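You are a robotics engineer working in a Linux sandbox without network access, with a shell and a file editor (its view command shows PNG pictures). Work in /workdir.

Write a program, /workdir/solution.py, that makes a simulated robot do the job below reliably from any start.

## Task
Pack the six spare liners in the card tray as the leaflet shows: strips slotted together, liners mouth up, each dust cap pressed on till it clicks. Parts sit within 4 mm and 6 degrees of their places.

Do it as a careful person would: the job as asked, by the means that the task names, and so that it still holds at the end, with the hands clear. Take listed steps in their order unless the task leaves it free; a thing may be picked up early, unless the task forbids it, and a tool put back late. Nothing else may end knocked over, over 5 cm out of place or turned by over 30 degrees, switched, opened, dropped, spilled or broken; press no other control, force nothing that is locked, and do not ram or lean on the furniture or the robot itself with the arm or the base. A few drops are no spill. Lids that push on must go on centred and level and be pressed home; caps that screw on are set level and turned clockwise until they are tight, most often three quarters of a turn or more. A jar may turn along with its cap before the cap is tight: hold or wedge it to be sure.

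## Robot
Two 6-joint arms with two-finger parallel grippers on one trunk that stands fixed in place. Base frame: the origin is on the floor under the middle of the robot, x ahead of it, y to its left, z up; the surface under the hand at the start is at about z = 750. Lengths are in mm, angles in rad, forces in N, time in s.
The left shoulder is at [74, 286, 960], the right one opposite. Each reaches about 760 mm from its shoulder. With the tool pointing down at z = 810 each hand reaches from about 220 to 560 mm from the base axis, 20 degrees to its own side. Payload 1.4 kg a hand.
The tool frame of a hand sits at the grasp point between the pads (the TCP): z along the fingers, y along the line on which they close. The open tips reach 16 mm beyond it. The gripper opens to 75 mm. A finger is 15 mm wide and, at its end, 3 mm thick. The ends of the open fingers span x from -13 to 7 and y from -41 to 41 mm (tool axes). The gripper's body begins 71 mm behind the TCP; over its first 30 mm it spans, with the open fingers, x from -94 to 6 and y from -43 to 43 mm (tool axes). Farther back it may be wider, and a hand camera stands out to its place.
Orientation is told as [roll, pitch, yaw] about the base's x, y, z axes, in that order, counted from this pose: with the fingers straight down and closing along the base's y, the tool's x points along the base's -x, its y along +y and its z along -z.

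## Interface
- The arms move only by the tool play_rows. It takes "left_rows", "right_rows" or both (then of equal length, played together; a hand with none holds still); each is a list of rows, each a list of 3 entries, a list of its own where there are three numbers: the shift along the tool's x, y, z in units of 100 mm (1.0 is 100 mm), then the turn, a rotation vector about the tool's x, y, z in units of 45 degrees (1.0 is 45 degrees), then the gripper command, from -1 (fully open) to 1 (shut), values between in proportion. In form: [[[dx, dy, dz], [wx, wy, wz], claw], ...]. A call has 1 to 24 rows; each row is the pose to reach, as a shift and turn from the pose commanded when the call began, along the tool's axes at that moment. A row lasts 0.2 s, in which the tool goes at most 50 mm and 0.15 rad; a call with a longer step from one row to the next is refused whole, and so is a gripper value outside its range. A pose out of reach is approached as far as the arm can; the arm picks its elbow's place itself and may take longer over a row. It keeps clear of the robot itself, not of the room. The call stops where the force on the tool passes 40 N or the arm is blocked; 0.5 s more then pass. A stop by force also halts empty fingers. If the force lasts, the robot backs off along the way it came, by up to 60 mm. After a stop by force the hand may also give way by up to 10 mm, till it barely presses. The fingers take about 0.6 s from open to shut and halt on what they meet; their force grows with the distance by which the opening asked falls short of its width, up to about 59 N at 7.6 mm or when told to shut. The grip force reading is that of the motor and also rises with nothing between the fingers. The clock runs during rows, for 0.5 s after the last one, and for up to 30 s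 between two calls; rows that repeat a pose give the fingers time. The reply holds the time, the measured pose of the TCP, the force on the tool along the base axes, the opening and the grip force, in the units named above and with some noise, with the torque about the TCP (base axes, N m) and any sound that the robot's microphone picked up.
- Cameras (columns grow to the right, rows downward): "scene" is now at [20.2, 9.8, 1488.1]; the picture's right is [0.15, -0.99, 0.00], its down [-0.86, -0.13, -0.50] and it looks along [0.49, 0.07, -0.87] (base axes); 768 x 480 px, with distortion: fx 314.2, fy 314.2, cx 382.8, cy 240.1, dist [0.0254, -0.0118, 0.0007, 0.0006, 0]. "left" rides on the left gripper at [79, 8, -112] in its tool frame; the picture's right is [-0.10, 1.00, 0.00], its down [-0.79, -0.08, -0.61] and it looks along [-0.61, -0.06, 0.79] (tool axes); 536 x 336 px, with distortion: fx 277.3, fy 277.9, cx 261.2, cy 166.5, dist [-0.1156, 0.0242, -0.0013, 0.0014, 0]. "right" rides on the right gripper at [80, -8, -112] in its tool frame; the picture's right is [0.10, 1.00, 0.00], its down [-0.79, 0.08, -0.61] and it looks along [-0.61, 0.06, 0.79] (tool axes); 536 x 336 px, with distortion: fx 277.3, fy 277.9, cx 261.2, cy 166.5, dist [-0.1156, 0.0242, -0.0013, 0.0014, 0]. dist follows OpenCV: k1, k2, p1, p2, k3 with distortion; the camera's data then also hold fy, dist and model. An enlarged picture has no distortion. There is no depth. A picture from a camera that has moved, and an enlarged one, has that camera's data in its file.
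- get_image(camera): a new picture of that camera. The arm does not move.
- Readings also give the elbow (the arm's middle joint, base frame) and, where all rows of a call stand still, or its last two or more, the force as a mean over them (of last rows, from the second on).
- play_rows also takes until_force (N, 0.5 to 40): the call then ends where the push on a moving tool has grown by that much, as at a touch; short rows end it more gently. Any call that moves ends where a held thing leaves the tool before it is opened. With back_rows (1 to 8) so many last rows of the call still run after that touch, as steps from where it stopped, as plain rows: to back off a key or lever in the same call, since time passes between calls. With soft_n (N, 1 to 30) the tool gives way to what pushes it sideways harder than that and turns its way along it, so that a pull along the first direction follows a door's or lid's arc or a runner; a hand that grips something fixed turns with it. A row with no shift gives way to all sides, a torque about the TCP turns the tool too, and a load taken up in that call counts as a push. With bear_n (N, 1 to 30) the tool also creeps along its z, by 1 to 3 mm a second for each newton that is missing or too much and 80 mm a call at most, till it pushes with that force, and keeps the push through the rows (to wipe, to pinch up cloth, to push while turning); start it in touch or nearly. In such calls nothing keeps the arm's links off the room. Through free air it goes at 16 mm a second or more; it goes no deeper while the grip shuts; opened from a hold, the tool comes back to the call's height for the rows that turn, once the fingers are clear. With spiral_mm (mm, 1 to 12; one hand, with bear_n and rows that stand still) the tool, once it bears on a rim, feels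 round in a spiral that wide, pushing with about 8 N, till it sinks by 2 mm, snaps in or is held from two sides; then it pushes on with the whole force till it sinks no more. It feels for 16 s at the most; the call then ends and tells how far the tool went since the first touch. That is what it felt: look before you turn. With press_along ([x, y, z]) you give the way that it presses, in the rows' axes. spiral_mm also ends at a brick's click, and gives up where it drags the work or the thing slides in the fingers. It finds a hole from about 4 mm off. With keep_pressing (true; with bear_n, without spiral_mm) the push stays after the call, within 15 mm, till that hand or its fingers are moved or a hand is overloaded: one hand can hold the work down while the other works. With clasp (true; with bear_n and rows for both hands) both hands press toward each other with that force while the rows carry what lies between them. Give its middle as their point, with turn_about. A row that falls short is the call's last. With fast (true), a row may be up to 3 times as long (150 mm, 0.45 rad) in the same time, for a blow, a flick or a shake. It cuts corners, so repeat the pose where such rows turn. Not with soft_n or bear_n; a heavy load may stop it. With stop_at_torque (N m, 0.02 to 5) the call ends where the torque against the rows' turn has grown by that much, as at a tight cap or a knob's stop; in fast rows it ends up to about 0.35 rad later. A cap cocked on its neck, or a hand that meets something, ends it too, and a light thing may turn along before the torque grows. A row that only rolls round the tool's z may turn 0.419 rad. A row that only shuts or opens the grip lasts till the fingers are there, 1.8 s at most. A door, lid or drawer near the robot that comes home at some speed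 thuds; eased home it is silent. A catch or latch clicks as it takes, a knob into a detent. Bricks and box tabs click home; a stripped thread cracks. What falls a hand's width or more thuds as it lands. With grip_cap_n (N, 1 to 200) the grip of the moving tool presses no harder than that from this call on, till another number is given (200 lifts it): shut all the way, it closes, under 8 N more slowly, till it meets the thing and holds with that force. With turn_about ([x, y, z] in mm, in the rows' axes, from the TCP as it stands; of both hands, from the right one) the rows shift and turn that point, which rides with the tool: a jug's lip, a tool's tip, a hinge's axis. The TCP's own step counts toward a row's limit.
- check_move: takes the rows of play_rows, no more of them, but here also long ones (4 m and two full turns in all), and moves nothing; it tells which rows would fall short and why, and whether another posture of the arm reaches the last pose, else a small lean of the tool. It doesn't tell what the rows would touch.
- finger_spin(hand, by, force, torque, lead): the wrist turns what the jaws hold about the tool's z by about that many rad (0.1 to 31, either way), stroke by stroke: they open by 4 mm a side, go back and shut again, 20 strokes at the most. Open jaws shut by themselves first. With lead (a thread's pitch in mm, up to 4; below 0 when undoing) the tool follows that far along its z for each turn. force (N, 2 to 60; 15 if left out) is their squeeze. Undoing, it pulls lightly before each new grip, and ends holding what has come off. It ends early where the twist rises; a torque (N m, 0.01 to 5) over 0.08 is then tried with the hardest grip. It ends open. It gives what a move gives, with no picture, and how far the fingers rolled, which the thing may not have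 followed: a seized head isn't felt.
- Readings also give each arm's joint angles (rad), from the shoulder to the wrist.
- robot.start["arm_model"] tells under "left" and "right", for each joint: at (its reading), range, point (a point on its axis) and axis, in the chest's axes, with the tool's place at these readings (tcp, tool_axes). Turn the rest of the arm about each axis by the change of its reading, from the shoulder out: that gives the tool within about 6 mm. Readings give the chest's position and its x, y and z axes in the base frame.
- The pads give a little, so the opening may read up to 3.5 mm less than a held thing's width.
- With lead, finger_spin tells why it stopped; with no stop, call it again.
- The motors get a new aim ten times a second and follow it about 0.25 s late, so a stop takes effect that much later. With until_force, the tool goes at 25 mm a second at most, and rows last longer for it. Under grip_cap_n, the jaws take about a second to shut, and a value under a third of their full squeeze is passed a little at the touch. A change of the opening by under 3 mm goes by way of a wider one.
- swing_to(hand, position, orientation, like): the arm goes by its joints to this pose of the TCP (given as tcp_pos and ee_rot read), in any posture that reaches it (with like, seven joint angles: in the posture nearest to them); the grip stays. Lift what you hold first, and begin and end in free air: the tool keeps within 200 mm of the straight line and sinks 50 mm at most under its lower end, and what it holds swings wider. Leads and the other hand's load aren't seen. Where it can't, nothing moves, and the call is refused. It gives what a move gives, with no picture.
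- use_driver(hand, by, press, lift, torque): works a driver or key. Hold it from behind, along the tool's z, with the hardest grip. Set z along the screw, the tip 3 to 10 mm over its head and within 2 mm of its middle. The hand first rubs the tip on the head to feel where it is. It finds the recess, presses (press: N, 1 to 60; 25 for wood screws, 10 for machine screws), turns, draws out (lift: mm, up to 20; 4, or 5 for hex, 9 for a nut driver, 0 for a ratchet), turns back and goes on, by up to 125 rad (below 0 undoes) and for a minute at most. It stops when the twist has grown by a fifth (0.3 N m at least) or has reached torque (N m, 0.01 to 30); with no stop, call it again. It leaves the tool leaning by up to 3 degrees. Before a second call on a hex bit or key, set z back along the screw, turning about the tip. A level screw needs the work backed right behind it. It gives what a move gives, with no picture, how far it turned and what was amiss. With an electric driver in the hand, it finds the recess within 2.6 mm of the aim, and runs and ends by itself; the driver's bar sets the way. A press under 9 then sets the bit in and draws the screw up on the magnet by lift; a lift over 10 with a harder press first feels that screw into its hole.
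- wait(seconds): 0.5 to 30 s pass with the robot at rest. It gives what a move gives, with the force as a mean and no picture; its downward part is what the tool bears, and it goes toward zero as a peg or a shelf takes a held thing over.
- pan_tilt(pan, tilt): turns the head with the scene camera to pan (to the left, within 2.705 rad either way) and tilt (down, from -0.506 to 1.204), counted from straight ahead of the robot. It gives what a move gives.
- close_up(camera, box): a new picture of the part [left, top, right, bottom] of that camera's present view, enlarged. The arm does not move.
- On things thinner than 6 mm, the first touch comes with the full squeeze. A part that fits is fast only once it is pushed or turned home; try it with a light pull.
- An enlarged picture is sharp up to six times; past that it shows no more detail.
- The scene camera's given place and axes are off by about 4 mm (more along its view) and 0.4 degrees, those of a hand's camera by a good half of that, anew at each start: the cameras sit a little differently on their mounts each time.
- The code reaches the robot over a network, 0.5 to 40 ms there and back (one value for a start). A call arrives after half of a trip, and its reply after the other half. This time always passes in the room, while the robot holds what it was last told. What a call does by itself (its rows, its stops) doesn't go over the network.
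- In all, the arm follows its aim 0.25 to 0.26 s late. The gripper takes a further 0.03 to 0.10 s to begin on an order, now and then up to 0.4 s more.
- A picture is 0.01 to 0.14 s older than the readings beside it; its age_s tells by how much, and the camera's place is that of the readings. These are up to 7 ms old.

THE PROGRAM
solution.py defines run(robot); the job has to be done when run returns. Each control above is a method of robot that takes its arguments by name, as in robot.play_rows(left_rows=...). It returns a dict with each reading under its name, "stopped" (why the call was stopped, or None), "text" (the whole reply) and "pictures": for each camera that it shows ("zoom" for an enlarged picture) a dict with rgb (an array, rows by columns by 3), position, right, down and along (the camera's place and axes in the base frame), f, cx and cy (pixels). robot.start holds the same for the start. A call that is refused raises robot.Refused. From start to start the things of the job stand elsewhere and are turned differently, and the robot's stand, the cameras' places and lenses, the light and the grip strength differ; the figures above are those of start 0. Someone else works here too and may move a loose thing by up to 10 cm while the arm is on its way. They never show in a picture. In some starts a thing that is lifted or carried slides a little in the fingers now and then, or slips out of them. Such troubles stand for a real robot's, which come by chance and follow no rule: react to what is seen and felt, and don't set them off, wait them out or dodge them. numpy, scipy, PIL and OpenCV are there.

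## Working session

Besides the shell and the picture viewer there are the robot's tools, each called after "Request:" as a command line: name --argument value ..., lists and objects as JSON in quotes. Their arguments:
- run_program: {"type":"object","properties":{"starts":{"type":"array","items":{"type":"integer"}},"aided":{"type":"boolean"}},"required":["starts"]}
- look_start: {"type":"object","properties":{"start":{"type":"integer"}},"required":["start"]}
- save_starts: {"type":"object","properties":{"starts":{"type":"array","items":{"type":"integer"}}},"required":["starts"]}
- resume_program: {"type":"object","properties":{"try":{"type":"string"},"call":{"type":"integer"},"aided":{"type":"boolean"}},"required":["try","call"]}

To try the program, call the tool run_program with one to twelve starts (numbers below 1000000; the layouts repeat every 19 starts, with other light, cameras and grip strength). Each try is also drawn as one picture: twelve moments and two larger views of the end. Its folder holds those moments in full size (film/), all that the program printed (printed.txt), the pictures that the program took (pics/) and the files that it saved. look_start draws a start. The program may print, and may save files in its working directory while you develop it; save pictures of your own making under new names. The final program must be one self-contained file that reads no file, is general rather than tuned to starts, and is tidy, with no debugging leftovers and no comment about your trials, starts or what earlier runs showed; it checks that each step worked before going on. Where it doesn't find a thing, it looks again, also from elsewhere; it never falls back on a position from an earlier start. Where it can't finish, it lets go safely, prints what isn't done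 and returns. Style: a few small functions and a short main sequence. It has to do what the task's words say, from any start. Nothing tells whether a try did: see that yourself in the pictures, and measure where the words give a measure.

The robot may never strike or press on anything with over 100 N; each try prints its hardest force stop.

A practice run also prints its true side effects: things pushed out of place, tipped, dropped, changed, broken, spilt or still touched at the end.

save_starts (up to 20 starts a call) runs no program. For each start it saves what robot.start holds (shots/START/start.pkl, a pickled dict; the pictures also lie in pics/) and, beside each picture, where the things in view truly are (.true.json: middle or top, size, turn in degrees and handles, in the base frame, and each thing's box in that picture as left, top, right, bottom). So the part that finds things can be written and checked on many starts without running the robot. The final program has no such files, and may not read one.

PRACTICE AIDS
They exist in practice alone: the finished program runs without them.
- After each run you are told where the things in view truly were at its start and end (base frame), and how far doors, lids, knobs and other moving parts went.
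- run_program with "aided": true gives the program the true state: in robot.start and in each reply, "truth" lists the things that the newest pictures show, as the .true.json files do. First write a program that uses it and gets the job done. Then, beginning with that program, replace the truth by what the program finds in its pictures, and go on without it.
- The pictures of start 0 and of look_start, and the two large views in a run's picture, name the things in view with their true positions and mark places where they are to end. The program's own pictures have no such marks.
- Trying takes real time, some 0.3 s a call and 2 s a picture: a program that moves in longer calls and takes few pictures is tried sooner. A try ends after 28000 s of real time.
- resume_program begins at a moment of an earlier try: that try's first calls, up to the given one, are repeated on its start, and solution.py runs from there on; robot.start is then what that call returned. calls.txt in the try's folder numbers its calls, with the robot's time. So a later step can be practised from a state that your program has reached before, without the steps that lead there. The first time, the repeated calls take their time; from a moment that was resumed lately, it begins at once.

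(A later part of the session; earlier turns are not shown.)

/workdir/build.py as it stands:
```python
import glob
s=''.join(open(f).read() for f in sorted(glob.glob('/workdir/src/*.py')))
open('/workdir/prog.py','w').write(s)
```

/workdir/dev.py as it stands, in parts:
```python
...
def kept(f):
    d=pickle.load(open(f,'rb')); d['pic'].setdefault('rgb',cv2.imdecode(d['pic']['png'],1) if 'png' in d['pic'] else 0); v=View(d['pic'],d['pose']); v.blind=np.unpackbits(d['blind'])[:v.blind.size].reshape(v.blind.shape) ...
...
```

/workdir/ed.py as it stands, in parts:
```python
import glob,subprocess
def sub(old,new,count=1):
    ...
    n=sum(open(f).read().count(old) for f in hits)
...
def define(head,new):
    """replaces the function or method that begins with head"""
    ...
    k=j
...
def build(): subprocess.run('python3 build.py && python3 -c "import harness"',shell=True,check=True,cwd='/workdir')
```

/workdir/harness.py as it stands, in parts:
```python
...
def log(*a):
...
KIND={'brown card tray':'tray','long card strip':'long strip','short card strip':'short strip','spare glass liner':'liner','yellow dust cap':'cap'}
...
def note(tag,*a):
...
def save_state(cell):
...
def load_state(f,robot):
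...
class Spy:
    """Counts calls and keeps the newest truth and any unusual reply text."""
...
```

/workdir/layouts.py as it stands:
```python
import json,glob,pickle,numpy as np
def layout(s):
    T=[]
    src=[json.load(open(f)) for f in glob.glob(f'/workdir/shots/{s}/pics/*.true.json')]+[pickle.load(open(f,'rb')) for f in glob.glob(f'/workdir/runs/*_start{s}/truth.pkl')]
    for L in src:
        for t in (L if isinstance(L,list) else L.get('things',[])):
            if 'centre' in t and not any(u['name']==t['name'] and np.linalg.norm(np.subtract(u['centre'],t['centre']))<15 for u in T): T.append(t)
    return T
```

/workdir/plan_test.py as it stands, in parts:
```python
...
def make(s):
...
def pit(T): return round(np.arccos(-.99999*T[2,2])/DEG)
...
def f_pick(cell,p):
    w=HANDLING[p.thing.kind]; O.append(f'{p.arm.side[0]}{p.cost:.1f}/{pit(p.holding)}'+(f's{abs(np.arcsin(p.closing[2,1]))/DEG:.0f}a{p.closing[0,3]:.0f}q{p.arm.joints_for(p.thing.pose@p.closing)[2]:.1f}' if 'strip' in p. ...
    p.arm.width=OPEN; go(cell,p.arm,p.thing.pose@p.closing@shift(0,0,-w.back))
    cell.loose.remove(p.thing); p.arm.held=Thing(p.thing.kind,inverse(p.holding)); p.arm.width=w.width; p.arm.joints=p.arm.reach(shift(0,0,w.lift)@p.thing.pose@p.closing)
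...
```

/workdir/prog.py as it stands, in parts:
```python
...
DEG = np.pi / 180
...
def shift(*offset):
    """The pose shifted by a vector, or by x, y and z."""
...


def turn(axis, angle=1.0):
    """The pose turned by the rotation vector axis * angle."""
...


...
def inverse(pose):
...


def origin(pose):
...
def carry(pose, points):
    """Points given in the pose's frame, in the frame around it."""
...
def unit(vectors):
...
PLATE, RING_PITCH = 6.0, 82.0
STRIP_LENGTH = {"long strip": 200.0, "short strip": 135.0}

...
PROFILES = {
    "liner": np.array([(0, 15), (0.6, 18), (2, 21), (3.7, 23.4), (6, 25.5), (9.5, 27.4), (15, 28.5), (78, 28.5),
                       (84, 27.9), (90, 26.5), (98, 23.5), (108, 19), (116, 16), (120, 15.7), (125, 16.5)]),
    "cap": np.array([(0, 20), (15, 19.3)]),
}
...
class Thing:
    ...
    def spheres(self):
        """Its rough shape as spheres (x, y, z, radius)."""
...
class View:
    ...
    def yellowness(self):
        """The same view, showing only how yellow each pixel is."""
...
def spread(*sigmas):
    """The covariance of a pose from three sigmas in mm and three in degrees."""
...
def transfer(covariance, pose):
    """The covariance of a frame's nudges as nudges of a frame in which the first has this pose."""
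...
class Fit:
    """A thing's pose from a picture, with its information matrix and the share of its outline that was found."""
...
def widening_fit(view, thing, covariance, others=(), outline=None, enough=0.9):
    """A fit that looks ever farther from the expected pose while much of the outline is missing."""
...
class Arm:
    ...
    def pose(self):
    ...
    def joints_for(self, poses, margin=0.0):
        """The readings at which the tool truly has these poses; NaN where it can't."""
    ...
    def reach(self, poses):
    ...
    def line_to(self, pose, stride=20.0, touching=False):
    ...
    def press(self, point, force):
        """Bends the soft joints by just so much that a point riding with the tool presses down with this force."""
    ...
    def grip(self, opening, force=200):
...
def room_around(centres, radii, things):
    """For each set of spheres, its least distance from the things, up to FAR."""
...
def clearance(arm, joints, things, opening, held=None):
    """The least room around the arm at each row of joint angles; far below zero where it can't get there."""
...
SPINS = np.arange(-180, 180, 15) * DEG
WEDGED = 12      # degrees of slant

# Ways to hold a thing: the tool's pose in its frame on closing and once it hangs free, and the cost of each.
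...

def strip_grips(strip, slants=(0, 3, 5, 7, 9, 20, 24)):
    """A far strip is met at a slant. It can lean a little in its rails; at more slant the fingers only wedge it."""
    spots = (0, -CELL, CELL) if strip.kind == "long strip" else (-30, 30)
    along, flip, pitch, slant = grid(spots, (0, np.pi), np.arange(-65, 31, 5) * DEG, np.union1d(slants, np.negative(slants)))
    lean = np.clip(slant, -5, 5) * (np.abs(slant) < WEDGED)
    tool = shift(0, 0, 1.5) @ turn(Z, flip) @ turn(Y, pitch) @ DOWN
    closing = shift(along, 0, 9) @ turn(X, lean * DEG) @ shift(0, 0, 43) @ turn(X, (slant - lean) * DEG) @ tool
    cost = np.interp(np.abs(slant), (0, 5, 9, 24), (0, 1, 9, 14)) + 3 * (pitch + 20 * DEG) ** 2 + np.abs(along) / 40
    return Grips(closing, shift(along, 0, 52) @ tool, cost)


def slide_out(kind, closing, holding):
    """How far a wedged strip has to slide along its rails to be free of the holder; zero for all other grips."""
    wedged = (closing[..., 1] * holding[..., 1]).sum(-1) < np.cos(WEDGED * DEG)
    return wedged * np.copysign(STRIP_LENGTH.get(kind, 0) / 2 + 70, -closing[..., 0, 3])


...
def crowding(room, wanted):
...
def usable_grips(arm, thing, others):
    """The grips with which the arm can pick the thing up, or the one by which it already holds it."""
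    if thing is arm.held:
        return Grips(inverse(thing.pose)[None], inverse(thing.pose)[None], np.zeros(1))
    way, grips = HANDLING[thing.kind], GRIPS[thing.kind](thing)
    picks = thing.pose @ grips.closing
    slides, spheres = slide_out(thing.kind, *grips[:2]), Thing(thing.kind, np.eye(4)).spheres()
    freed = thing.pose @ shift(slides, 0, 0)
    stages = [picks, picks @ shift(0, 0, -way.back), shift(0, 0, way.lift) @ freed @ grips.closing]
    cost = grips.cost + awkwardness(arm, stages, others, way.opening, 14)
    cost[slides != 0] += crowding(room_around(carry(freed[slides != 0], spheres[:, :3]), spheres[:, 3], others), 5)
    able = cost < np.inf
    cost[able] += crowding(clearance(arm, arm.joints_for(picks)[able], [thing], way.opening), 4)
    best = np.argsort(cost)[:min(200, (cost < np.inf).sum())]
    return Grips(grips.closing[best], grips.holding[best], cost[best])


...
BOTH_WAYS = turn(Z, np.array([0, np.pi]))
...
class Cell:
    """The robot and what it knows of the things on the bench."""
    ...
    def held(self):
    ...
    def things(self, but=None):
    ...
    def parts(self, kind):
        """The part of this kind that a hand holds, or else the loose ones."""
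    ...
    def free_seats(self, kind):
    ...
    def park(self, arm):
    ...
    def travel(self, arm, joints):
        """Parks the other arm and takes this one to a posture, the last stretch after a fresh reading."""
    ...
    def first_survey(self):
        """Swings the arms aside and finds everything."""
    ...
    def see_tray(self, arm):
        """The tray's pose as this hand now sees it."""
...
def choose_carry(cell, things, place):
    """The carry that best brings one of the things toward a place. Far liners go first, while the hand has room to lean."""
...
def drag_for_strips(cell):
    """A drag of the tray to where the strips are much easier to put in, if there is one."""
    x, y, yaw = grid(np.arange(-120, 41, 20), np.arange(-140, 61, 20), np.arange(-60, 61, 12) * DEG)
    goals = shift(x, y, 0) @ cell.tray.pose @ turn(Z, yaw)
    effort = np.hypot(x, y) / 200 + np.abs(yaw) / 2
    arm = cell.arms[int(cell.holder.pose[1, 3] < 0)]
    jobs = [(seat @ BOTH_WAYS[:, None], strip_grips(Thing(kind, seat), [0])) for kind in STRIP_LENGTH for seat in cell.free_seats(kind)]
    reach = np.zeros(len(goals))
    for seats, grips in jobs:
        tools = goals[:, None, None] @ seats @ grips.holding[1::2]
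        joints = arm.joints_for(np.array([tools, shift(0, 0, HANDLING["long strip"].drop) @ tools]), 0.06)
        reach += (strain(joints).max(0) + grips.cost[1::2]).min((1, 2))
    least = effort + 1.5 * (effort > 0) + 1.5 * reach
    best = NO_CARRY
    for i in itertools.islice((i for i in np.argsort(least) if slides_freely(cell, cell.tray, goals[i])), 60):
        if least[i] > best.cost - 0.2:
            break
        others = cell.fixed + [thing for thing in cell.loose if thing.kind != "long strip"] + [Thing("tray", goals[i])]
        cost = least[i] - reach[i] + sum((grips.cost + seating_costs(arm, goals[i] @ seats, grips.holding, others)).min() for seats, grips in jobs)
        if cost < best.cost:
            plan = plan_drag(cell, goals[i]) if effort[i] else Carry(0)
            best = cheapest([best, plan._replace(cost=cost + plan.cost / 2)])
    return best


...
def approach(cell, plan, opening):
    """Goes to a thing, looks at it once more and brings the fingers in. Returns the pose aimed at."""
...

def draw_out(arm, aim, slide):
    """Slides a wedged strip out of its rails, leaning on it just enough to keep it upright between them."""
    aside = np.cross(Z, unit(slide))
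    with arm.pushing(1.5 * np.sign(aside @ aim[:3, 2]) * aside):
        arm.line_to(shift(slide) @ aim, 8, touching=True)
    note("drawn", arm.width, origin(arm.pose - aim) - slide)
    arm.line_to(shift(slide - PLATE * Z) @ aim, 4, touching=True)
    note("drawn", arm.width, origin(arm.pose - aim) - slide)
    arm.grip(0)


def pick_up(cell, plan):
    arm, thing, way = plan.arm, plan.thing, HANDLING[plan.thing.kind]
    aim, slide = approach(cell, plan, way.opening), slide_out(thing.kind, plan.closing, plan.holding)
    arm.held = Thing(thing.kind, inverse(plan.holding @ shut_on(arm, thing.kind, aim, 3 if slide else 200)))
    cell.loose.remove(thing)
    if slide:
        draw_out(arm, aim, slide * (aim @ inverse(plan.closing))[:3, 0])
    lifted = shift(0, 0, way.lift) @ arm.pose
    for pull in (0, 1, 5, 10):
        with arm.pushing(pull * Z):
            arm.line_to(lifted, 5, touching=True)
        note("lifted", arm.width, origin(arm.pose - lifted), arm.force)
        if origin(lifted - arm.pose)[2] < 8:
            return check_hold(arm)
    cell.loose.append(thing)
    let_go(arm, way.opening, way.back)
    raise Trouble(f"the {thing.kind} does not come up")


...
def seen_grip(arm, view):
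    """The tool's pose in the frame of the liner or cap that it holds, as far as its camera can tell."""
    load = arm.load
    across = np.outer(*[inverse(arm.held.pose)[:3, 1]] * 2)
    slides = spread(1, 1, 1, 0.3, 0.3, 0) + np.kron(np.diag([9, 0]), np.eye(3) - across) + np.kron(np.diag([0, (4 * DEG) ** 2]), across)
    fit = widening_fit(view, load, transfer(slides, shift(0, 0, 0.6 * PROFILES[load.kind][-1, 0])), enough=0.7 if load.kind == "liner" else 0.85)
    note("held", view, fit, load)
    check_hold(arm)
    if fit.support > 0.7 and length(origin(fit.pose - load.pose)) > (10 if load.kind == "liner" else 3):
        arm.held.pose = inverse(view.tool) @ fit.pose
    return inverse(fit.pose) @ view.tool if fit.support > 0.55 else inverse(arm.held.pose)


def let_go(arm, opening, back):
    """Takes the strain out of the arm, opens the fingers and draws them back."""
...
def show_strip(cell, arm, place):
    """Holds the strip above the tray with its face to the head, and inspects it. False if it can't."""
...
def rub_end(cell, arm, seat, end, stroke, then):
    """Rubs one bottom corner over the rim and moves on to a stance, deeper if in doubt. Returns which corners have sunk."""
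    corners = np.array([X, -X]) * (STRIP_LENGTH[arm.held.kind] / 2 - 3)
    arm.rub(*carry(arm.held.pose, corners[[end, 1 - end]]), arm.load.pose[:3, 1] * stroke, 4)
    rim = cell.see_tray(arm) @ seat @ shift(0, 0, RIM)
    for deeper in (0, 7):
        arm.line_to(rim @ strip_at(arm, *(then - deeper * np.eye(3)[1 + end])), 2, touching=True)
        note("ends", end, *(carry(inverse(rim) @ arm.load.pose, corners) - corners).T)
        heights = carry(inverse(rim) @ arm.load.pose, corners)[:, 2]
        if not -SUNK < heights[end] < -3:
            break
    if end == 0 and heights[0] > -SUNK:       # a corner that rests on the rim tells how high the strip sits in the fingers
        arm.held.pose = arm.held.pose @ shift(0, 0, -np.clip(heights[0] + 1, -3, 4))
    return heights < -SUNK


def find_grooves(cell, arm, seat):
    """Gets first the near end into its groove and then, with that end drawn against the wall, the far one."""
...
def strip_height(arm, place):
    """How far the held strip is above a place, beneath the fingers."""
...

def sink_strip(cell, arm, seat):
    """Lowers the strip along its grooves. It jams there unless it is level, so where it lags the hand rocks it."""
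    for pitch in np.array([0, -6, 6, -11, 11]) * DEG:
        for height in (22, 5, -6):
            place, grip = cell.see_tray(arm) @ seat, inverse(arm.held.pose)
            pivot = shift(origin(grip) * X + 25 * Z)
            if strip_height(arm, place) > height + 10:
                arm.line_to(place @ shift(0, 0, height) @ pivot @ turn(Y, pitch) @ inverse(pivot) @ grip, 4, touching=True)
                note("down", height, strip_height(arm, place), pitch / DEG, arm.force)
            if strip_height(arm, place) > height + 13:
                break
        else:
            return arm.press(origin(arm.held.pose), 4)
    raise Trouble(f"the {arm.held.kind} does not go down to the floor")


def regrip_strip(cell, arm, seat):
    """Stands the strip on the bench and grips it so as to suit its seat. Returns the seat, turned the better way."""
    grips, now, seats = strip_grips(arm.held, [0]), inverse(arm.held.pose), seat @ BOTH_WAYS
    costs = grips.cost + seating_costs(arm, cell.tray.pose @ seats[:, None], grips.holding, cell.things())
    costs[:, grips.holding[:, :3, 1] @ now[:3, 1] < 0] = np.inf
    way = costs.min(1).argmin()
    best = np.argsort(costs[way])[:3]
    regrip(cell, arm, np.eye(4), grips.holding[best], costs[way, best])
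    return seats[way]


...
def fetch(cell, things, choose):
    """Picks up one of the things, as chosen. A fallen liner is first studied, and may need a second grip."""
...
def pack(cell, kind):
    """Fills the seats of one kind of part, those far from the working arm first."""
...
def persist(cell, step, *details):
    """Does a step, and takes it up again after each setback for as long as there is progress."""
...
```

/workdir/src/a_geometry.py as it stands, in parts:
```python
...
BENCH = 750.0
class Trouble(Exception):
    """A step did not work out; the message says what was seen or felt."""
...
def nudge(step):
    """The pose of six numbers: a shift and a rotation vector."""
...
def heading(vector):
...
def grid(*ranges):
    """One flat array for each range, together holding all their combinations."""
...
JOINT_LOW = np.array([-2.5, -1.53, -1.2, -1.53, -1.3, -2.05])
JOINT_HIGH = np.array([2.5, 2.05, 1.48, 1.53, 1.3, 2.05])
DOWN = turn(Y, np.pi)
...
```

```bash
cd /workdir && grep -n "def kept" -A8 dev.py; cat > t.py <<'E'
from dev import *
import glob
from multiprocessing import Pool
def one(f):
    v,d=kept(f)
    if d['things'][0].kind!='cap': return None
    load=Thing('cap',d['prior']); grip=inverse(load.pose)@d['tool']
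    across=np.outer(*[grip[:3,1]]*2)
    slides = spread(1, 1, 1, 0.3, 0.3, 0) + np.kron(np.diag([9, 0]), np.eye(3) - across) + np.kron(np.diag([0, (4 * DEG) ** 2]), across)
    C=transfer(slides,shift(0,0,9))
    a=widening_fit(v,load,C,enough=.85)
    ahead=unit(grip[:3,0]*[1,1,0])
    b=max((Fit(v,Thing('cap',load.pose@shift(o*ahead)),C/4) for o in (0,-3,3,-6,6,-10,10)),key=lambda f:f.support)
    s=Fit(v.yellowness(),load,C,(),cap_silhouette); c=Fit(v,Thing('cap',s.pose),C/9)
    g=lambda f:'%.2f %5.1f %5.1f'%(f.support,origin(inverse(load.pose)@f.pose)@ahead,origin(inverse(load.pose)@f.pose)[2])
    return a.support,b.support,c.support,f[5:-9]+' | '+g(a)+' | '+g(b)+' | '+g(c)
F=sorted(glob.glob('runs/03[3-7]*/k/*_held.pkl'))
with Pool(2) as p: R=[r for r in p.map(one,F) if r]
print(len(R),[(np.array([r[i] for r in R])>.75).mean() for i in range(3)])
for r in [r for r in R if min(r[:3])<.8][:40]: print(r[3])
E
python3 t.py
```

```text
27:def kept(f):
28-    d=pickle.load(open(f,'rb')); d['pic'].setdefault('rgb',cv2.imdecode(d['pic']['png'],1) if 'png' in d['pic'] else 0); v=View(d['pic'],d['pose']); v.blind=np.unpackbits(d['blind'])[:v.blind.size].reshape(v.blind.shape); v.tool,v.joints=d['tool'],d['joints']; return v,d
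29-from layouts import layout
30-def surveys():
31-    for f in sorted(glob.glob('/workdir/runs/*/survey.pkl')):
32-        m,p,_=pickle.load(open(f,'rb')); yield int(f.split('start')[1].split('/')[0]),View(m,p)
33-    for s in (10,11,12,14,15,17,18): yield s,survey_data(s)[0]
57 [np.float64(0.7368421052631579), np.float64(0.9473684210526315), np.float64(0.7894736842105263)]
033_start1/k/071 | 0.85  -2.6  -1.3 | 0.86  -3.2  -1.6 | 0.77  -0.9  -0.5
036_start11/k/087 | 0.93   0.2  -0.4 | 0.93   0.3  -0.4 | 0.56   3.4   1.3
036_start11/k/093 | 0.85   0.9   0.8 | 0.85   0.8   0.7 | 0.78   3.3   3.6
036_start11/k/095 | 0.89   0.7   0.3 | 0.89   0.7   0.3 | 0.80   1.6   1.5
036_start11/k/109 | 0.96  -4.1  -1.4 | 0.95  -4.4  -1.6 | 0.76  -0.3   0.3
036_start11/k/114 | 0.91  -4.2  -1.5 | 0.92  -4.5  -1.6 | 0.73  -0.5   0.2
036_start11/k/116 | 0.95  -4.1  -1.5 | 0.94  -4.4  -1.6 | 0.71   2.1   0.7
036_start2/k/093 | 0.87  -0.3   0.3 | 0.89  -0.4   0.3 | 0.51  -0.5   0.7
036_start2/k/098 | 0.74  -5.4  -1.7 | 0.76  -5.4  -1.7 | 0.75  -3.9  -1.3
036_start2/k/100 | 0.60   3.3   0.1 | 0.75  -5.0  -1.6 | 0.75  -4.1  -1.3
036_start2/k/102 | 0.60   3.3   0.1 | 0.73  -4.9  -1.6 | 0.75  -4.3  -1.4
036_start2/k/104 | 0.71  -5.6  -1.7 | 0.72  -4.9  -1.6 | 0.72  -4.3  -1.4
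036_start2/k/109 | 0.68   3.0   0.2 | 0.92  -5.6  -1.5 | 0.82  -3.3  -0.9
036_start2/k/111 | 0.67   2.9   0.2 | 0.93  -6.6  -1.8 | 0.90  -4.0  -1.1
036_start2/k/113 | 0.64   3.0   0.3 | 0.91  -5.1  -1.4 | 0.81  -3.9  -1.1
036_start2/k/117 | 0.88  -5.5  -1.5 | 0.90  -6.0  -1.7 | 0.80  -2.9  -0.8
036_start2/k/119 | 0.64   2.8   0.1 | 0.90  -6.9  -1.9 | 0.87  -4.1  -1.2
036_start2/k/123 | 0.64   2.8   0.0 | 0.89  -6.9  -2.0 | 0.82  -3.9  -1.1
036_start2/k/129 | 0.65   2.7  -0.0 | 0.93  -5.4  -1.6 | 0.88  -3.6  -1.1
036_start2/k/133 | 0.64   2.6  -0.1 | 0.94  -5.9  -1.8 | 0.80  -2.3  -0.8
037_start2/k/098 | 0.69   4.4   1.2 | 0.88  -3.8  -0.7 | 0.60   0.1  -0.1
037_start2/k/100 | 0.65   4.1   1.1 | 0.82  -5.8  -1.4 | 0.62   2.8   0.1
037_start2/k/102 | 0.69   4.4   1.2 | 0.88  -4.6  -1.0 | 0.64   1.7   0.4
037_start2/k/104 | 0.61   3.6   0.4 | 0.83  -4.7  -1.1 | 0.63   2.7   0.1
037_start2/k/110 | 0.98  -1.1   1.9 | 0.98  -0.8   2.0 | 0.65  -3.8  -2.8
```

```bash
cd /workdir && cat > t.py <<'E'
from ed import *
sub('''    fit = widening_fit(view, load, transfer(slides, shift(0, 0, 0.6 * PROFILES[load.kind][-1, 0])), enough=0.7 if load.kind == "liner" else 0.85)
''','''    slides = transfer(slides, shift(0, 0, 0.6 * PROFILES[load.kind][-1, 0]))
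    fits = [widening_fit(view, load, slides, enough=0.7 if load.kind == "liner" else 0.85)]
    for offset in (-10, -6, -3, 3, 6, 10) if load.kind == "cap" else ():      # from a low angle a cap's circles are easily mixed up
        fits.append(Fit(view, Thing("cap", shift(offset * unit(view.tool[:3, 0] * [1, 1, 0])) @ load.pose), slides / 4))
    fit = max(fits, key=lambda fit: fit.support)
''')
build()
E
python3 t.py
cat > solution.py <<'E'
import sys; sys.path.insert(0,'/workdir')
from harness import *
def tr(): return [(t['name'][:5],t['centre'],t['tilt']) for t in G['truth'] if t['name'] in KIND and KIND[t['name']] in('tray','short strip')]
def run(robot):
    robot=Spy(robot); cell=load_state('/workdir/runs/036_start12/s/153.pkl',robot)
    try:
        seat=cell.free_seats('short strip')[0]; tray=cell.tray.pose
        plan=fetch(cell,cell.parts('short strip'),lambda th: choose_carry(cell,th,tray@seat)); arm=plan.arm; seat=inverse(tray)@plan.place
        if arm.held.pose[0, 0] < 0:
            seat, arm.held.pose = seat @ BOTH_WAYS[1], arm.held.pose @ BOTH_WAYS[1]
        for e in (5,-5,8,-8,0):
            log('PLAN #0 t0 right short strip pitch',f'{e}.0]')
            show_strip(cell,arm,seat); arm.held.pose=turn(Y,e*DEG)@arm.held.pose
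            try:
                cell.travel(arm, arm.reach(cell.tray.pose @ seat @ shift(0, 0, 85) @ inverse(arm.held.pose)))
                find_grooves(cell, arm, seat); sink_strip(cell, arm, seat); log('DONE')
            except Trouble as t: note('SETBACK',t)
            cell.see_tray(arm); log('truth',tr())
            arm.held.pose=turn(Y,-e*DEG)@arm.held.pose
            arm.line_to(cell.tray.pose @ seat @ shift(0, 0, 85) @ inverse(arm.held.pose),5,touching=True)
    except Exception: log(traceback.format_exc())
E
```

```text
(no output)
```

Request:
resume_program --try "036_start12" --call 153 --aided true

```text
start 12: the program ran to its end; ended at 790 s after 254 calls; force stops 0; side effects: lt short is still touched; picture: runs/038_start12/film.png
truly, at the start (base frame, mm): brown card tray middle [479.0, 26.0, 777.0], turned 82.0 degrees; long card strip middle [610.0, -270.0, 789.0], turned -90.0 degrees; short card strip middle [520.0, -270.0, 789.0], turned -90.0 degrees; short card strip middle [565.0, -270.0, 789.0], turned -90.0 degrees; spare glass liner middle [363.0, 362.0, 812.0], turned 133.0 degrees; spare glass liner middle [661.0, 121.0, 812.0], turned 179.0 degrees; spare glass liner middle [311.0, 91.0, 812.0], turned -89.0 degrees; spare glass liner middle [598.0, 472.0, 812.0], turned -88.0 degrees; spare glass liner middle [356.0, 197.0, 812.0], turned -174.0 degrees; spare glass liner middle [700.0, 255.0, 778.0], turned -89.0 degrees; yellow dust cap middle [549.0, -157.0, 758.0], turned 79.0 degrees; yellow dust cap middle [330.0, -209.0, 758.0], turned -163.0 degrees; yellow dust cap middle [440.0, -205.0, 758.0], turned -59.0 degrees; yellow dust cap middle [324.0, -41.0, 758.0], turned -35.0 degrees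; yellow dust cap middle [464.0, -453.0, 758.0], turned -169.0 degrees; yellow dust cap middle [502.0, -386.0, 758.0], turned -42.0 degrees
truly, at the end (base frame, mm): brown card tray middle [443.0, 0.0, 777.0], turned 80.0 degrees; long card strip middle [443.0, 0.0, 787.0], turned -100.0 degrees; short card strip middle [448.0, 31.0, 787.0], turned 170.0 degrees; short card strip middle [436.0, -32.0, 867.0], turned 170.0 degrees; spare glass liner middle [363.0, 362.0, 812.0], turned 133.0 degrees; spare glass liner middle [661.0, 121.0, 812.0], turned 179.0 degrees; spare glass liner middle [311.0, 91.0, 813.0], turned -89.0 degrees; spare glass liner middle [598.0, 472.0, 812.0], turned -88.0 degrees; spare glass liner middle [356.0, 197.0, 812.0], turned -174.0 degrees; spare glass liner middle [700.0, 255.0, 778.0], turned -89.0 degrees; yellow dust cap middle [549.0, -157.0, 758.0], turned 79.0 degrees; yellow dust cap middle [330.0, -209.0, 758.0], turned -163.0 degrees; yellow dust cap middle [440.0, -205.0, 758.0], turned -59.0 degrees; yellow dust cap middle [324.0, -41.0, 758.0], turned -35.0 degrees; leaflet middle [821.0, 23.0, 883.0], turned -95.0 degrees
```

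```bash
cd /workdir && python3 stripstat.py 038 | cut -c1-420; grep -E "truth|SETBACK|Error|Trouble" runs/038_start12/log.txt | ./lg 200 | head; N=2 python3 plan_test.py | cut -c1-220
```

```text
038_start12 
  right short p20:
  right short p5: I(0.9,0.0,0.3|0.95) e0(-12.8 -0.2) e1(-10.0 -3.7) e1(-4.2 -4.0) e0(-13.1 -0.8) e1(-12.1 -6.2) e1(-6.4 -6.5) e0(-13.0 -1.4) e1(-10.1 -3.2) e1(-4.3 -3.9) e0(-11.8 -0.3) e1(-11.8 -6.1) e1(-12.3 -14.1) d22:30 d5:27 d5:9 d-6:2 OK
  right short p-5: I(-3.4,-2.7,4.3|0.94) e0(-7.1 4.3) e0(-7.4 11.7) e0(-4.4 7.9) e0(-4.9 13.5) e0(-1.9 9.1) e0(-1.1 10.7) SETBACK
  right short p8: I(0.5,-6.6,-0.5|0.97) e0(-11.2 0.0) e1(-10.9 -5.3) e1(-5.3 -5.4) e0(-10.6 1.4) e1(-11.2 -5.4) e1(-5.5 -5.5) e0(-15.2 -4.2) e1(-12.3 -6.9) e1(-9.5 -11.6) d22:38 d22:22 d5:5 d-6:2 OK
  right short p-8: I(0.2,0.1,-1.1|0.96) e0(-11.6 0.6) e1(-12.3 -7.3) e1(-12.4 -14.7) d22:30 d5:26 d5:25 d5:27 d5:20 d5:27 SETBACK
  right short p0: I(13.7,13.5,-17.5|0.96) e0(-9.1 3.9) e1(-13.4 -7.3) e1(-14.1 -15.2) d22:25 d5:8 d-6:2 OK
truth [('brown', [449, 13, 777], 0), ('short', [455, 45, 787], 0), ('short', [444, -19, 788], 1)]
SETBACK #282 t556 the short strip does not find its grooves @ 
truth [('brown', [447, 12, 777], 0), ('short', [453, 43, 788], 1), ('short', [436, -21, 836], 1)]
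truth [('brown', [446, -9, 777], 0), ('short', [452, 22, 787], 0), ('short', [441, -41, 787], 0)]
SETBACK #377 t735 the short strip does not go down to the floor @ 
truth [('brown', [446, -2, 777], 0), ('short', [451, 30, 787], 0), ('short', [435, -32, 822], 14)]
truth [('brown', [444, 0, 777], 0), ('short', [450, 32, 787], 0), ('short', [438, -31, 788], 1)]
0: | r0.6/20s3a0q-0.5 | r0.8/20s0a30q0.0 r0.8/20s0a30q-0.3 9s
1: TRAYl4.8[-40,-60] | r6.5/40s7a0q-0.9 | r1.0/35s0a30q-0.3 r1.3/35s0a-30q-0.7 8s
2: TRAYl4.8[-60,-60] | r6.5/40s7a0q-0.9 | r1.0/35s0a30q-0.3 r1.3/35s0a-30q-0.7 8s
3: | r0.5/25s0a0q-0.7 | r1.0/35s0a-30q0.0 r0.8/25s0a-30q-0.3 9s
4: TRAYl5.3[-20,0] | r21.6/55s24a65q-0.8 REGRIP[ 490. -150.]0.6[55. 40.] | r1.7/45s0a30q-0.7 r7.8/45s7a30q-0.9 11s
5: TRAYl4.3[-60,-20] | r0.5/25s0a0q-0.7 | r0.9/25s0a30q0.0 r0.8/20s0a30q-0.3 12s
6: | r0.6/20s3a0q-0.5 | r1.7/40s0a30q-0.1 r0.8/20s0a-30q-0.3 11s
7: | r0.5/30s0a0q-0.7 | r0.9/30s0a30q0.0 r0.8/20s0a30q-0.3 10s
8: | r6.6/30s7a0q-0.9 | r0.8/20s0a30q-0.3 r1.4/25s3a-30q-0.6 8s
9: TRAYl5.2[20,-20] | r0.4/40s0a0q-0.2 | l1.0/35s0a-30q-0.6 r0.8/20s0a30q0.0 15s
10: l2.2/25f>l290,-70 TRAYl4.2[0,-40] | r0.9/25s3a0q-0.7 | r0.8/25s0a30q-0.0 r0.8/20s0a30q-0.4 15s
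11: TRAYl5.3[-20,-40] | r0.5/40s0a0q-0.6 | r1.1/40s0a30q0.0 r0.8/25s0a30q-0.3 12s
12: TRAYl4.0[-20,-40] | r7.0/20s7a0q-0.9 | r0.8/20s0a30q-0.3 r1.4/20s3a-30q-0.6 8s
13: | r0.0/20s0a0q-0.3 | r0.8/20s0a-30q0.3 r0.8/20s0a30q0.0 11s
14: | r6.6/45s7a0q-0.9 | r1.3/45s0a30q-0.3 r1.3/35s0a30q-0.7 7s
15: TRAYl4.3[-40,-20] | r0.4/35s0a0q-0.7 | r0.8/25s0a30q0.0 r0.8/20s0a30q-0.3 11s
16: | r0.6/20s3a0q-0.5 | r0.8/20s0a30q0.0 r0.8/20s0a30q-0.3 9s
17: TRAYl4.5[-40,-20] | r0.5/30s0a0q-0.7 | r0.9/30s0a30q0.0 r0.8/20s0a30q-0.3 11s
18: TRAYl5.1[-60,-20] | r6.7/35s7a0q-0.9 | r0.9/30s0a30q-0.3 r1.4/20s3a30q-0.6 9s
```

```bash
cd /workdir && cat > t.py <<'E'
from ed import *
sub('''*(then - deeper * np.eye(3)[1 + end]))''','''*(then - deeper * np.array([0, 1, end])))''')
define("def sink_strip(", '''
def slide_down(cell, arm, seat, pitch):
    """Lowers the strip along its grooves to the floor. False if it stalls on the way."""
    grip = inverse(arm.held.pose)
    pivot = shift(origin(grip) * X + 25 * Z)
    for height in (22, 5, -6):
        place = cell.see_tray(arm) @ seat
        if strip_height(arm, place) > height + 8:
            arm.line_to(place @ shift(0, 0, height) @ pivot @ turn(Y, pitch) @ inverse(pivot) @ grip, 4, touching=True)
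            note("down", height, strip_height(arm, place), pitch / DEG, arm.force)
        if strip_height(arm, place) > height + 13:
            return False
    arm.press(origin(arm.held.pose), 4)
    return True


def sink_strip(cell, arm, seat):
    """A strip jams in its grooves unless it is level. The hand then rocks it, and draws it out if the tray stays behind."""
    for pitches in ((0, -6), (6,), (-11,), (11,)):
        if any(slide_down(cell, arm, seat, pitch * DEG) for pitch in pitches):
            return
        jammed = arm.pose
        arm.line_to(shift(0, 0, 25) @ jammed, 4, touching=True)
        if cell.see_tray(arm)[2, 3] < BENCH + 8:
            raise Trouble(f"the {arm.held.kind} does not go down to the floor")
        arm.line_to(jammed, 4, touching=True)
    let_go(arm, OPEN / 2, 60)
    raise Trouble("a strip is stuck in the tray")
''')
build()
from plan_test import *
cell=make(4); arm=cell.arms[1]
for t in cell.things(): print(t.kind,origin(t.pose).round(),round(heading(t.pose[:3,0])/DEG),end='; ')
s=cell.parts('long strip')[0]; print(JOINT_LOW,JOINT_HIGH)
for along in (-85,-65,0,65,85):
  for flip in (0,np.pi):
    o=[]
    for pitch in range(-85,61,15):
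        r,y=grid(np.arange(-40,41,1)*DEG,np.arange(-40,41,1)*DEG)
        R=nudge(np.c_[0*r,0*r,0*r,r,0*r,y])
        T=s.pose@shift(along,0,53)@R@turn(Z,flip)@turn(Y,pitch*DEG)@DOWN
        ok=~np.isnan(arm.joints_for(T,0.04)[:,0])
        if ok.any(): i=np.flatnonzero(ok)[np.hypot(r,y)[ok].argmin()]; o.append(f'{pitch}:({r[i]/DEG:.0f},{y[i]/DEG:.0f})')
    print(along,int(flip),*o)
E
python3 t.py; sed -n 96,133p src/a_geometry.py
```

```text
trunk [  0.   0. 750.] 0; clutter [ 800. -560.  750.] 0; holder [ 615. -120.  750.] -90; rack [571. 442. 750.] 90; leaflet [798. 228. 750.] -6; long strip [ 660. -120.  756.] -90; short strip [ 570. -120.  756.] -90; short strip [ 615. -120.  756.] -90; liner [399. 220. 750.] -1; liner [394. 302. 750.] -82; liner [534. 358. 756.] -90; liner [717. 403. 750.] -147; liner [654. 239. 750.] -110; liner [431. 389. 750.] -74; cap [703.  87. 750.] 85; cap [451. -90. 750.] -95; cap [ 469. -309.  750.] 165; cap [522. 186. 750.] 142; cap [ 425. -155.  750.] -155; cap [ 546. -247.  750.] 80; tray [511.  54. 750.] 7; [-2.5 -1.5 -1.2 -1.5 -1.3 -2. ] [2.5 2.  1.5 1.5 1.3 2. ]
-85 0 -55:(32,36) -40:(34,29) -25:(37,14) -10:(33,5) 5:(27,-3) 20:(20,-8) 35:(16,-8) 50:(15,-7)
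-85 3 -85:(0,-7) -70:(6,-7) -55:(13,-7) -40:(18,-10) -25:(27,-4) -10:(34,6) 5:(37,19) 20:(37,30) 35:(34,40)
-65 0 -55:(30,34) -40:(32,27) -25:(34,14) -10:(31,1) 5:(25,-3) 20:(18,-9) 35:(13,-10) 50:(13,-8)
-65 3 -85:(0,-9) -70:(4,-8) -55:(11,-8) -40:(17,-9) -25:(25,-3) -10:(32,1) 5:(35,16) 20:(36,26) 35:(31,38) 50:(39,40)
0 0 -70:(14,36) -55:(25,27) -40:(26,21) -25:(28,8) -10:(25,0) 5:(20,-4) 20:(15,-8) 35:(10,-11) 50:(6,-12)
0 3 -85:(0,-15) -70:(5,-8) -55:(9,-9) -40:(14,-8) -25:(20,-3) -10:(25,1) 5:(29,9) 20:(29,20) 35:(28,28) 50:(19,38)
65 0 -70:(13,28) -55:(16,25) -40:(22,15) -25:(22,8) -10:(20,6) 5:(17,-5) 20:(14,-8) 35:(11,-11) 50:(6,-14)
65 3 -85:(0,-21) -70:(8,-9) -55:(9,-10) -40:(14,-6) -25:(17,-4) -10:(21,0) 5:(23,7) 20:(24,14) 35:(19,25) 50:(16,30)
85 0 -85:(-19,40) -70:(13,26) -55:(19,20) -40:(21,13) -25:(21,6) -10:(20,0) 5:(17,-4) 20:(13,-10) 35:(11,-12) 50:(8,-14)
85 3 -85:(0,-23) -70:(5,-12) -55:(10,-10) -40:(13,-8) -25:(16,-6) -10:(20,0) 5:(22,5) 20:(23,12) 35:(19,22) 50:(15,28)
    return [a.ravel() for a in np.meshgrid(*ranges, indexing="ij")]


# ---------------------------------------------------------------- kinematics

# Joints are counted from the pose with the upper arm upright and the hand straight ahead, alike for both arms.
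JOINT_AXES = np.array([Z, Y, Y, Y, Z, X])
LINKS = np.array([[0, 0, 0], [20, 0, 0], [0, 0, 264], [245, 0, 60], [74, 0, 0], [0, 0, 0.0]])
WRIST_TO_TOOL = shift(166.3, 0, -44) @ turn(Y, 90 * DEG)
JOINT_LOW = np.array([-2.5, -1.53, -1.2, -1.53, -1.3, -2.05])
JOINT_HIGH = np.array([2.5, 2.05, 1.48, 1.53, 1.3, 2.05])
DOWN = turn(Y, np.pi)


def joint_frames(base, joints):
    """The frames of the six joints, followed by that of the tool."""
    frames = [shift(base)]
    for i in range(6):
        frames.append(frames[-1] @ shift(LINKS[i]) @ turn(JOINT_AXES[i], joints[..., i]))
    return frames[1:] + [frames[-1] @ WRIST_TO_TOOL]


def solve_joints(base, tool):
    """The elbow-up joint angles of tool poses; NaN where the arm is too short."""
    hand = tool @ inverse(WRIST_TO_TOOL)
    pan = heading(origin(hand) - base)
    hand = turn(Z, -pan) @ shift(-base) @ hand
    pitch = np.arctan2(-hand[..., 2, 0], hand[..., 0, 0])
    swing = np.arcsin(np.clip(hand[..., 1, 0], -1, 1))
    roll = np.arctan2(-hand[..., 1, 2], hand[..., 1, 1])
    out = hand[..., 0, 3] - LINKS[1, 0] - LINKS[4, 0] * np.cos(pitch)
    up = hand[..., 2, 3] + LINKS[4, 0] * np.sin(pitch)
    upper, fore = length(LINKS[2:4])
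    with np.errstate(invalid="ignore"):
        bend = np.arccos((out ** 2 + up ** 2 - upper ** 2 - fore ** 2) / (2 * upper * fore))
    shoulder = np.arctan2(out, up) - np.arctan2(fore * np.sin(bend), upper + fore * np.cos(bend))
    elbow = bend - np.arctan2(LINKS[3, 0], LINKS[3, 2])
    return np.stack([pan, shoulder, elbow, pitch - shoulder - elbow, swing, roll], -1)
```

Request:
look_start --start 4

```text
time: 0.0
left_tcp_pos: [255.7, 472.3, 979.9]
left_ee_rot: [0.006, 0.0, 0.003]
left_force: [0.5, 0.7, 0.1]
left_ft_torque: [0.01, 0.0, 0.02]
left_gripper_width: 75.1
left_finger_force: 0.0
left_joint angles: [-0.621, 0.084, 0.0, 1.737, 1.318, 1.576, -0.618]
left_elbow: [94.0, 325.1, 1223.0]
right_tcp_pos: [301.2, -140.1, 981.5]
right_ee_rot: [0.014, 0.002, 0.006]
right_force: [-0.3, -0.4, 0.1]
right_ft_torque: [0.02, 0.0, -0.03]
right_gripper_width: 75.1
right_finger_force: 0.1
right_joint angles: [0.504, 0.204, 0.0, 1.595, 1.337, 1.557, 0.499]
right_elbow: [124.0, -264.0, 1218.8]
chest position: [0.0, -0.1, 959.9]
chest axes: [[1.0, -0.0002, 0.0], [0.0002, 1.0, 0.0], [0.0, 0.0, 1.0]]
head pan, tilt: [0.063, 0.88]
pictures: runs/039_start4/pics/000_scene.png, runs/039_start4/pics/000_right.png, runs/039_start4/pics/000_left.png
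```

View /workdir/runs/039_start4/pics/000_scene.png

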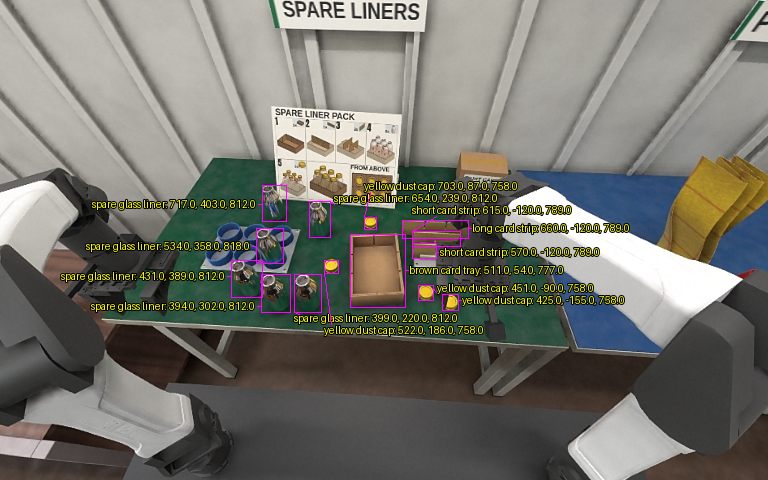

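```bash
cd /workdir && cat > t.py <<'E'
from ed import *
define("def strip_grips(", '''
def strip_grips(strip, slants=STRIP_SLANTS):
    """A far strip is met at a slant. It can lean a little in its rails, and the rest is up to the soft wrist."""
    spots = (0, -CELL, CELL) if strip.kind == "long strip" else (-30, 30)
    slants = np.unique(np.vstack([slants * [a, b, 1] for a in (-1, 1) for b in (-1, 1)]) + 0.0, axis=0)
    along, flip, pitch, slant = grid(spots, (0, np.pi), np.arange(-65, 31, 5) * DEG, range(len(slants)))
    roll, yaw, cost = slants[slant].T
    lean, tool = np.clip(roll, -5, 5), shift(0, 0, 1.5) @ turn(Z, flip) @ turn(Y, pitch) @ DOWN
    closing = shift(along, 0, 9) @ turn(X, lean * DEG) @ shift(0, 0, 43) @ turn(X, (roll - lean) * DEG) @ turn(Z, yaw * DEG) @ tool
    return Grips(closing, shift(along, 0, 52) @ tool, cost + 3 * (pitch + 20 * DEG) ** 2 + np.abs(along) / 40)
''')
define("def slide_out(", '')
define("def draw_out(", '')
sub('''WEDGED = 12      # degrees of slant
''','''# Degrees of roll and of yaw between the fingers and a strip in its holder, and their cost.
STRIP_SLANTS = np.array([(0, 0, 0), (3, 0, 0.6), (5, 0, 1), (5, 2, 2), (5, 4, 4), (5, 6, 6), (6, 8, 9), (7, 10, 13), (9, 11, 18), (12, 12, 25)])
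''')
sub(", [0])",", STRIP_SLANTS[:1])",2)
sub('''    slides, spheres = slide_out(thing.kind, *grips[:2]), Thing(thing.kind, np.eye(4)).spheres()
    freed = thing.pose @ shift(slides, 0, 0)
    stages = [picks, picks @ shift(0, 0, -way.back), shift(0, 0, way.lift) @ freed @ grips.closing]
''','''    stages = [picks, picks @ shift(0, 0, -way.back), shift(0, 0, way.lift) @ picks]
''')
sub('''    cost[slides != 0] += crowding(room_around(carry(freed[slides != 0], spheres[:, :3]), spheres[:, 3], others), 5)
''','')
sub('''    aim, slide = approach(cell, plan, way.opening), slide_out(thing.kind, plan.closing, plan.holding)
''','''    aim = approach(cell, plan, way.opening)
''')
sub(", aim, 3 if slide else 200)",", aim)")
sub('''    if slide:
        draw_out(arm, aim, slide * (aim @ inverse(plan.closing))[:3, 0])
''','')
build()
E
python3 t.py; sed -i "s|f's{abs(np.arcsin(p.closing\[2,1\]))/DEG:.0f}a|f's{abs(np.arcsin(p.closing[2,1]))/DEG:.0f},{abs(np.arcsin(p.closing[0,1]))/DEG:.0f}a|" plan_test.py; N=2 python3 plan_test.py 4 1 8 12 14 18 | cut -c1-200
```

```text
4: TRAYl5.3[-20,0] | r21.6/55s24,0a65q-0.8 REGRIP[ 490. -150.]0.6[55. 40.] | r1.7/45s0,0a30q-0.7 r7.8/45s7,0a30q-0.9 10s
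1: TRAYl4.8[-40,-60] | r6.5/40s7,0a0q-0.9 | r1.0/35s0,0a30q-0.3 r1.3/35s0,0a-30q-0.7 9s
8: | r6.6/30s7,0a0q-0.9 | r0.8/20s0,0a30q-0.3 r1.4/25s3,0a-30q-0.6 7s
12: TRAYl4.0[-20,-40] | r7.0/20s7,0a0q-0.9 | r0.8/20s0,0a30q-0.3 r1.4/20s3,0a-30q-0.6 8s
14: | r6.6/45s7,0a0q-0.9 | r1.3/45s0,0a30q-0.3 r1.3/35s0,0a30q-0.7 7s
18: TRAYl5.1[-60,-20] | r6.7/35s7,0a0q-0.9 | r0.9/30s0,0a30q-0.3 r1.4/20s3,0a30q-0.6 10sTraceback (most recent call last):
  File "/workdir/t.py", line 19, in <module>
    sub(", [0])",", STRIP_SLANTS[:1])",2)
    ~~~^^^^^^^^^^^^^^^^^^^^^^^^^^^^^^^^^^
  File "/workdir/ed.py", line 5, in sub
    assert n==count,(n,old)
           ^^^^^^^^
AssertionError: (3, ', [0])')
```

```bash
cd /workdir && cat > t.py <<'E'
from ed import *
sub("arm.held, [0])","arm.held, STRIP_SLANTS[:1])")
sub("seat), [0])","seat), STRIP_SLANTS[:1])")
sub('''    slides, spheres = slide_out(thing.kind, *grips[:2]), Thing(thing.kind, np.eye(4)).spheres()
    freed = thing.pose @ shift(slides, 0, 0)
    stages = [picks, picks @ shift(0, 0, -way.back), shift(0, 0, way.lift) @ freed @ grips.closing]
''','''    stages = [picks, picks @ shift(0, 0, -way.back), shift(0, 0, way.lift) @ picks]
''')
sub('''    cost[slides != 0] += crowding(room_around(carry(freed[slides != 0], spheres[:, :3]), spheres[:, 3], others), 5)
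''','')
sub('''    aim, slide = approach(cell, plan, way.opening), slide_out(thing.kind, plan.closing, plan.holding)
''','''    aim = approach(cell, plan, way.opening)
''')
sub(", aim, 3 if slide else 200)",", aim)")
sub('''    if slide:
        draw_out(arm, aim, slide * (aim @ inverse(plan.closing))[:3, 0])
''','')
build()
E
python3 t.py;  N=2 python3 plan_test.py 4 1 8 12 14 18 | cut -c1-200
```

```text
4: TRAYl5.3[-20,0] | r25.7/55s9,11a65q-0.9 REGRIP[ 490. -150.]0.6[55. 40.] | r1.7/45s0,0a30q-0.7 r5.3/45s5,2a30q-1.0 13s
1: TRAYl4.8[-40,-60] | r3.8/45s5,2a0q-0.9 | r1.0/35s0,0a30q-0.3 r1.3/35s0,0a-30q-0.7 15s
8: | r5.7/40s5,2a-65q-0.9 | r0.8/20s0,0a30q-0.3 r1.4/25s3,0a-30q-0.6 14s
12: TRAYl4.0[-20,-40] | r6.1/40s5,2a-65q-0.9 | r0.8/20s0,0a30q-0.3 r1.4/20s3,0a-30q-0.6 15s
14: | r3.8/45s5,2a0q-0.9 | r1.3/45s0,0a30q-0.3 r1.3/35s0,0a30q-0.7 12s
18: TRAYl5.1[-60,-20] | r5.8/40s5,4a0q-0.9 | r0.9/30s0,0a30q-0.3 r1.4/20s3,0a30q-0.6 15s
```

```bash
cd /workdir && cat > t.py <<'E'
from plan_test import *
cell=make(4); arm=cell.arms[1]
s=cell.parts('long strip')[0]; g=strip_grips(s); P=s.pose@g.closing; others=cell.things(but=s)
J=arm.joints_for(np.array([P,P@shift(0,0,-60),shift(0,0,40)@P]),.04)
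ok=np.flatnonzero(~np.isnan(J[0,:,0]))
for i in ok[np.argsort(g.cost[ok])][:14]:
    c=g.closing[i]
    print(round(g.cost[i],1),'a',round(c[0,3]),'p',pit(g.holding[i])*np.sign(c[2,0]),(np.arcsin(c[[2,0],1])/DEG).round(),clearance(arm,J[:,i],others,30).round(),clearance(arm,J[:,i],[],30).round(),clearance(arm,J[0,i],[s],30).round(),J[0,i].round(2))
E
python3 t.py
```

```text
10.9 a 0 p -65.0 [-6. -8.] [ 1. 11. 29.] [ 9. 34. 50.] 5.0 [ 0.1  1.3 -1.1  0.7  1.1 -1.1]
12.5 a -65 p -65.0 [-6. -8.] [-2. 11.  2.] [ 9. 34. 50.] -3.0 [ 0.2  1.3 -1.1  0.5  1.  -0.9]
14.1 a 0 p -55.0 [ -7. -10.] [  4.  14. -99.] [ 34.  60. -99.] 4.0 [ 0.1  1.3 -1.1  0.8  0.9 -1.1]
14.5 a 0 p -60.0 [ -7. -10.] [ 2. 12. 29.] [21. 50. 60.] 4.0 [ 0.1  1.2 -0.9  0.6  1.  -1.1]
14.9 a 0 p -65.0 [ -7. -10.] [-0.  9. 29.] [ 8. 32. 49.] 3.0 [ 0.1  1.2 -0.8  0.5  1.1 -1. ]
16.1 a -65 p -60.0 [ -7. -10.] [-6. 12.  1.] [21. 50. 60.] 3.0 [ 0.2  1.3 -1.   0.5  0.9 -0.9]
16.1 a 65 p -60.0 [ -7. -10.] [ 15. -99. -99.] [ 21. -99. -99.] 4.0 [-0.   1.3 -1.1  0.9  1.  -1.2]
16.5 a -65 p -65.0 [ -7. -10.] [-7.  9. -3.] [ 8. 32. 49.] 1.0 [ 0.2  1.2 -0.9  0.3  1.  -0.8]
16.5 a 65 p -65.0 [ -7. -10.] [  8. -99.  29.] [  8. -99.  49.] 3.0 [-0.   1.3 -1.   0.8  1.1 -1.2]
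18.6 a 0 p -45.0 [ -9. -11.] [  6.  16. -99.] [ 59.  60. -99.] 5.0 [ 0.2  1.3 -1.1  0.8  0.7 -1.1]
18.8 a 0 p -50.0 [ -9. -11.] [ 4. 14. 28.] [46. 60. 60.] 4.0 [ 0.1  1.2 -1.   0.7  0.8 -1.1]
19.1 a 0 p -55.0 [ -9. -11.] [ 2. 12. 28.] [33. 60. 60.] 3.0 [ 0.1  1.2 -0.9  0.6  0.9 -1.1]
19.5 a 0 p -60.0 [ -9. -11.] [-0. 10. 28.] [20. 48. 60.] 3.0 [ 0.1  1.2 -0.8  0.5  1.  -1. ]
19.9 a 0 p -65.0 [ -9. -11.] [-2.  7. 29.] [ 7. 31. 47.] 2.0 [ 0.1  1.2 -0.7  0.3  1.1 -1. ]
```

```bash
cd /workdir && cat > solution.py <<'E'
import sys; sys.path.insert(0,'/workdir')
from harness import *
def run(robot):
    robot=Spy(robot); cell=Cell(robot)
    try:
        cell.first_survey()
        for arm in cell.arms: persist(cell, Cell.calibrate, arm)
        persist(cell, draw_tray_near); cell.park(cell.arms[0]); save_state(cell)
        pack(cell,"long strip")
    except Exception: log(traceback.format_exc())
E
```

```text
(no output)
```

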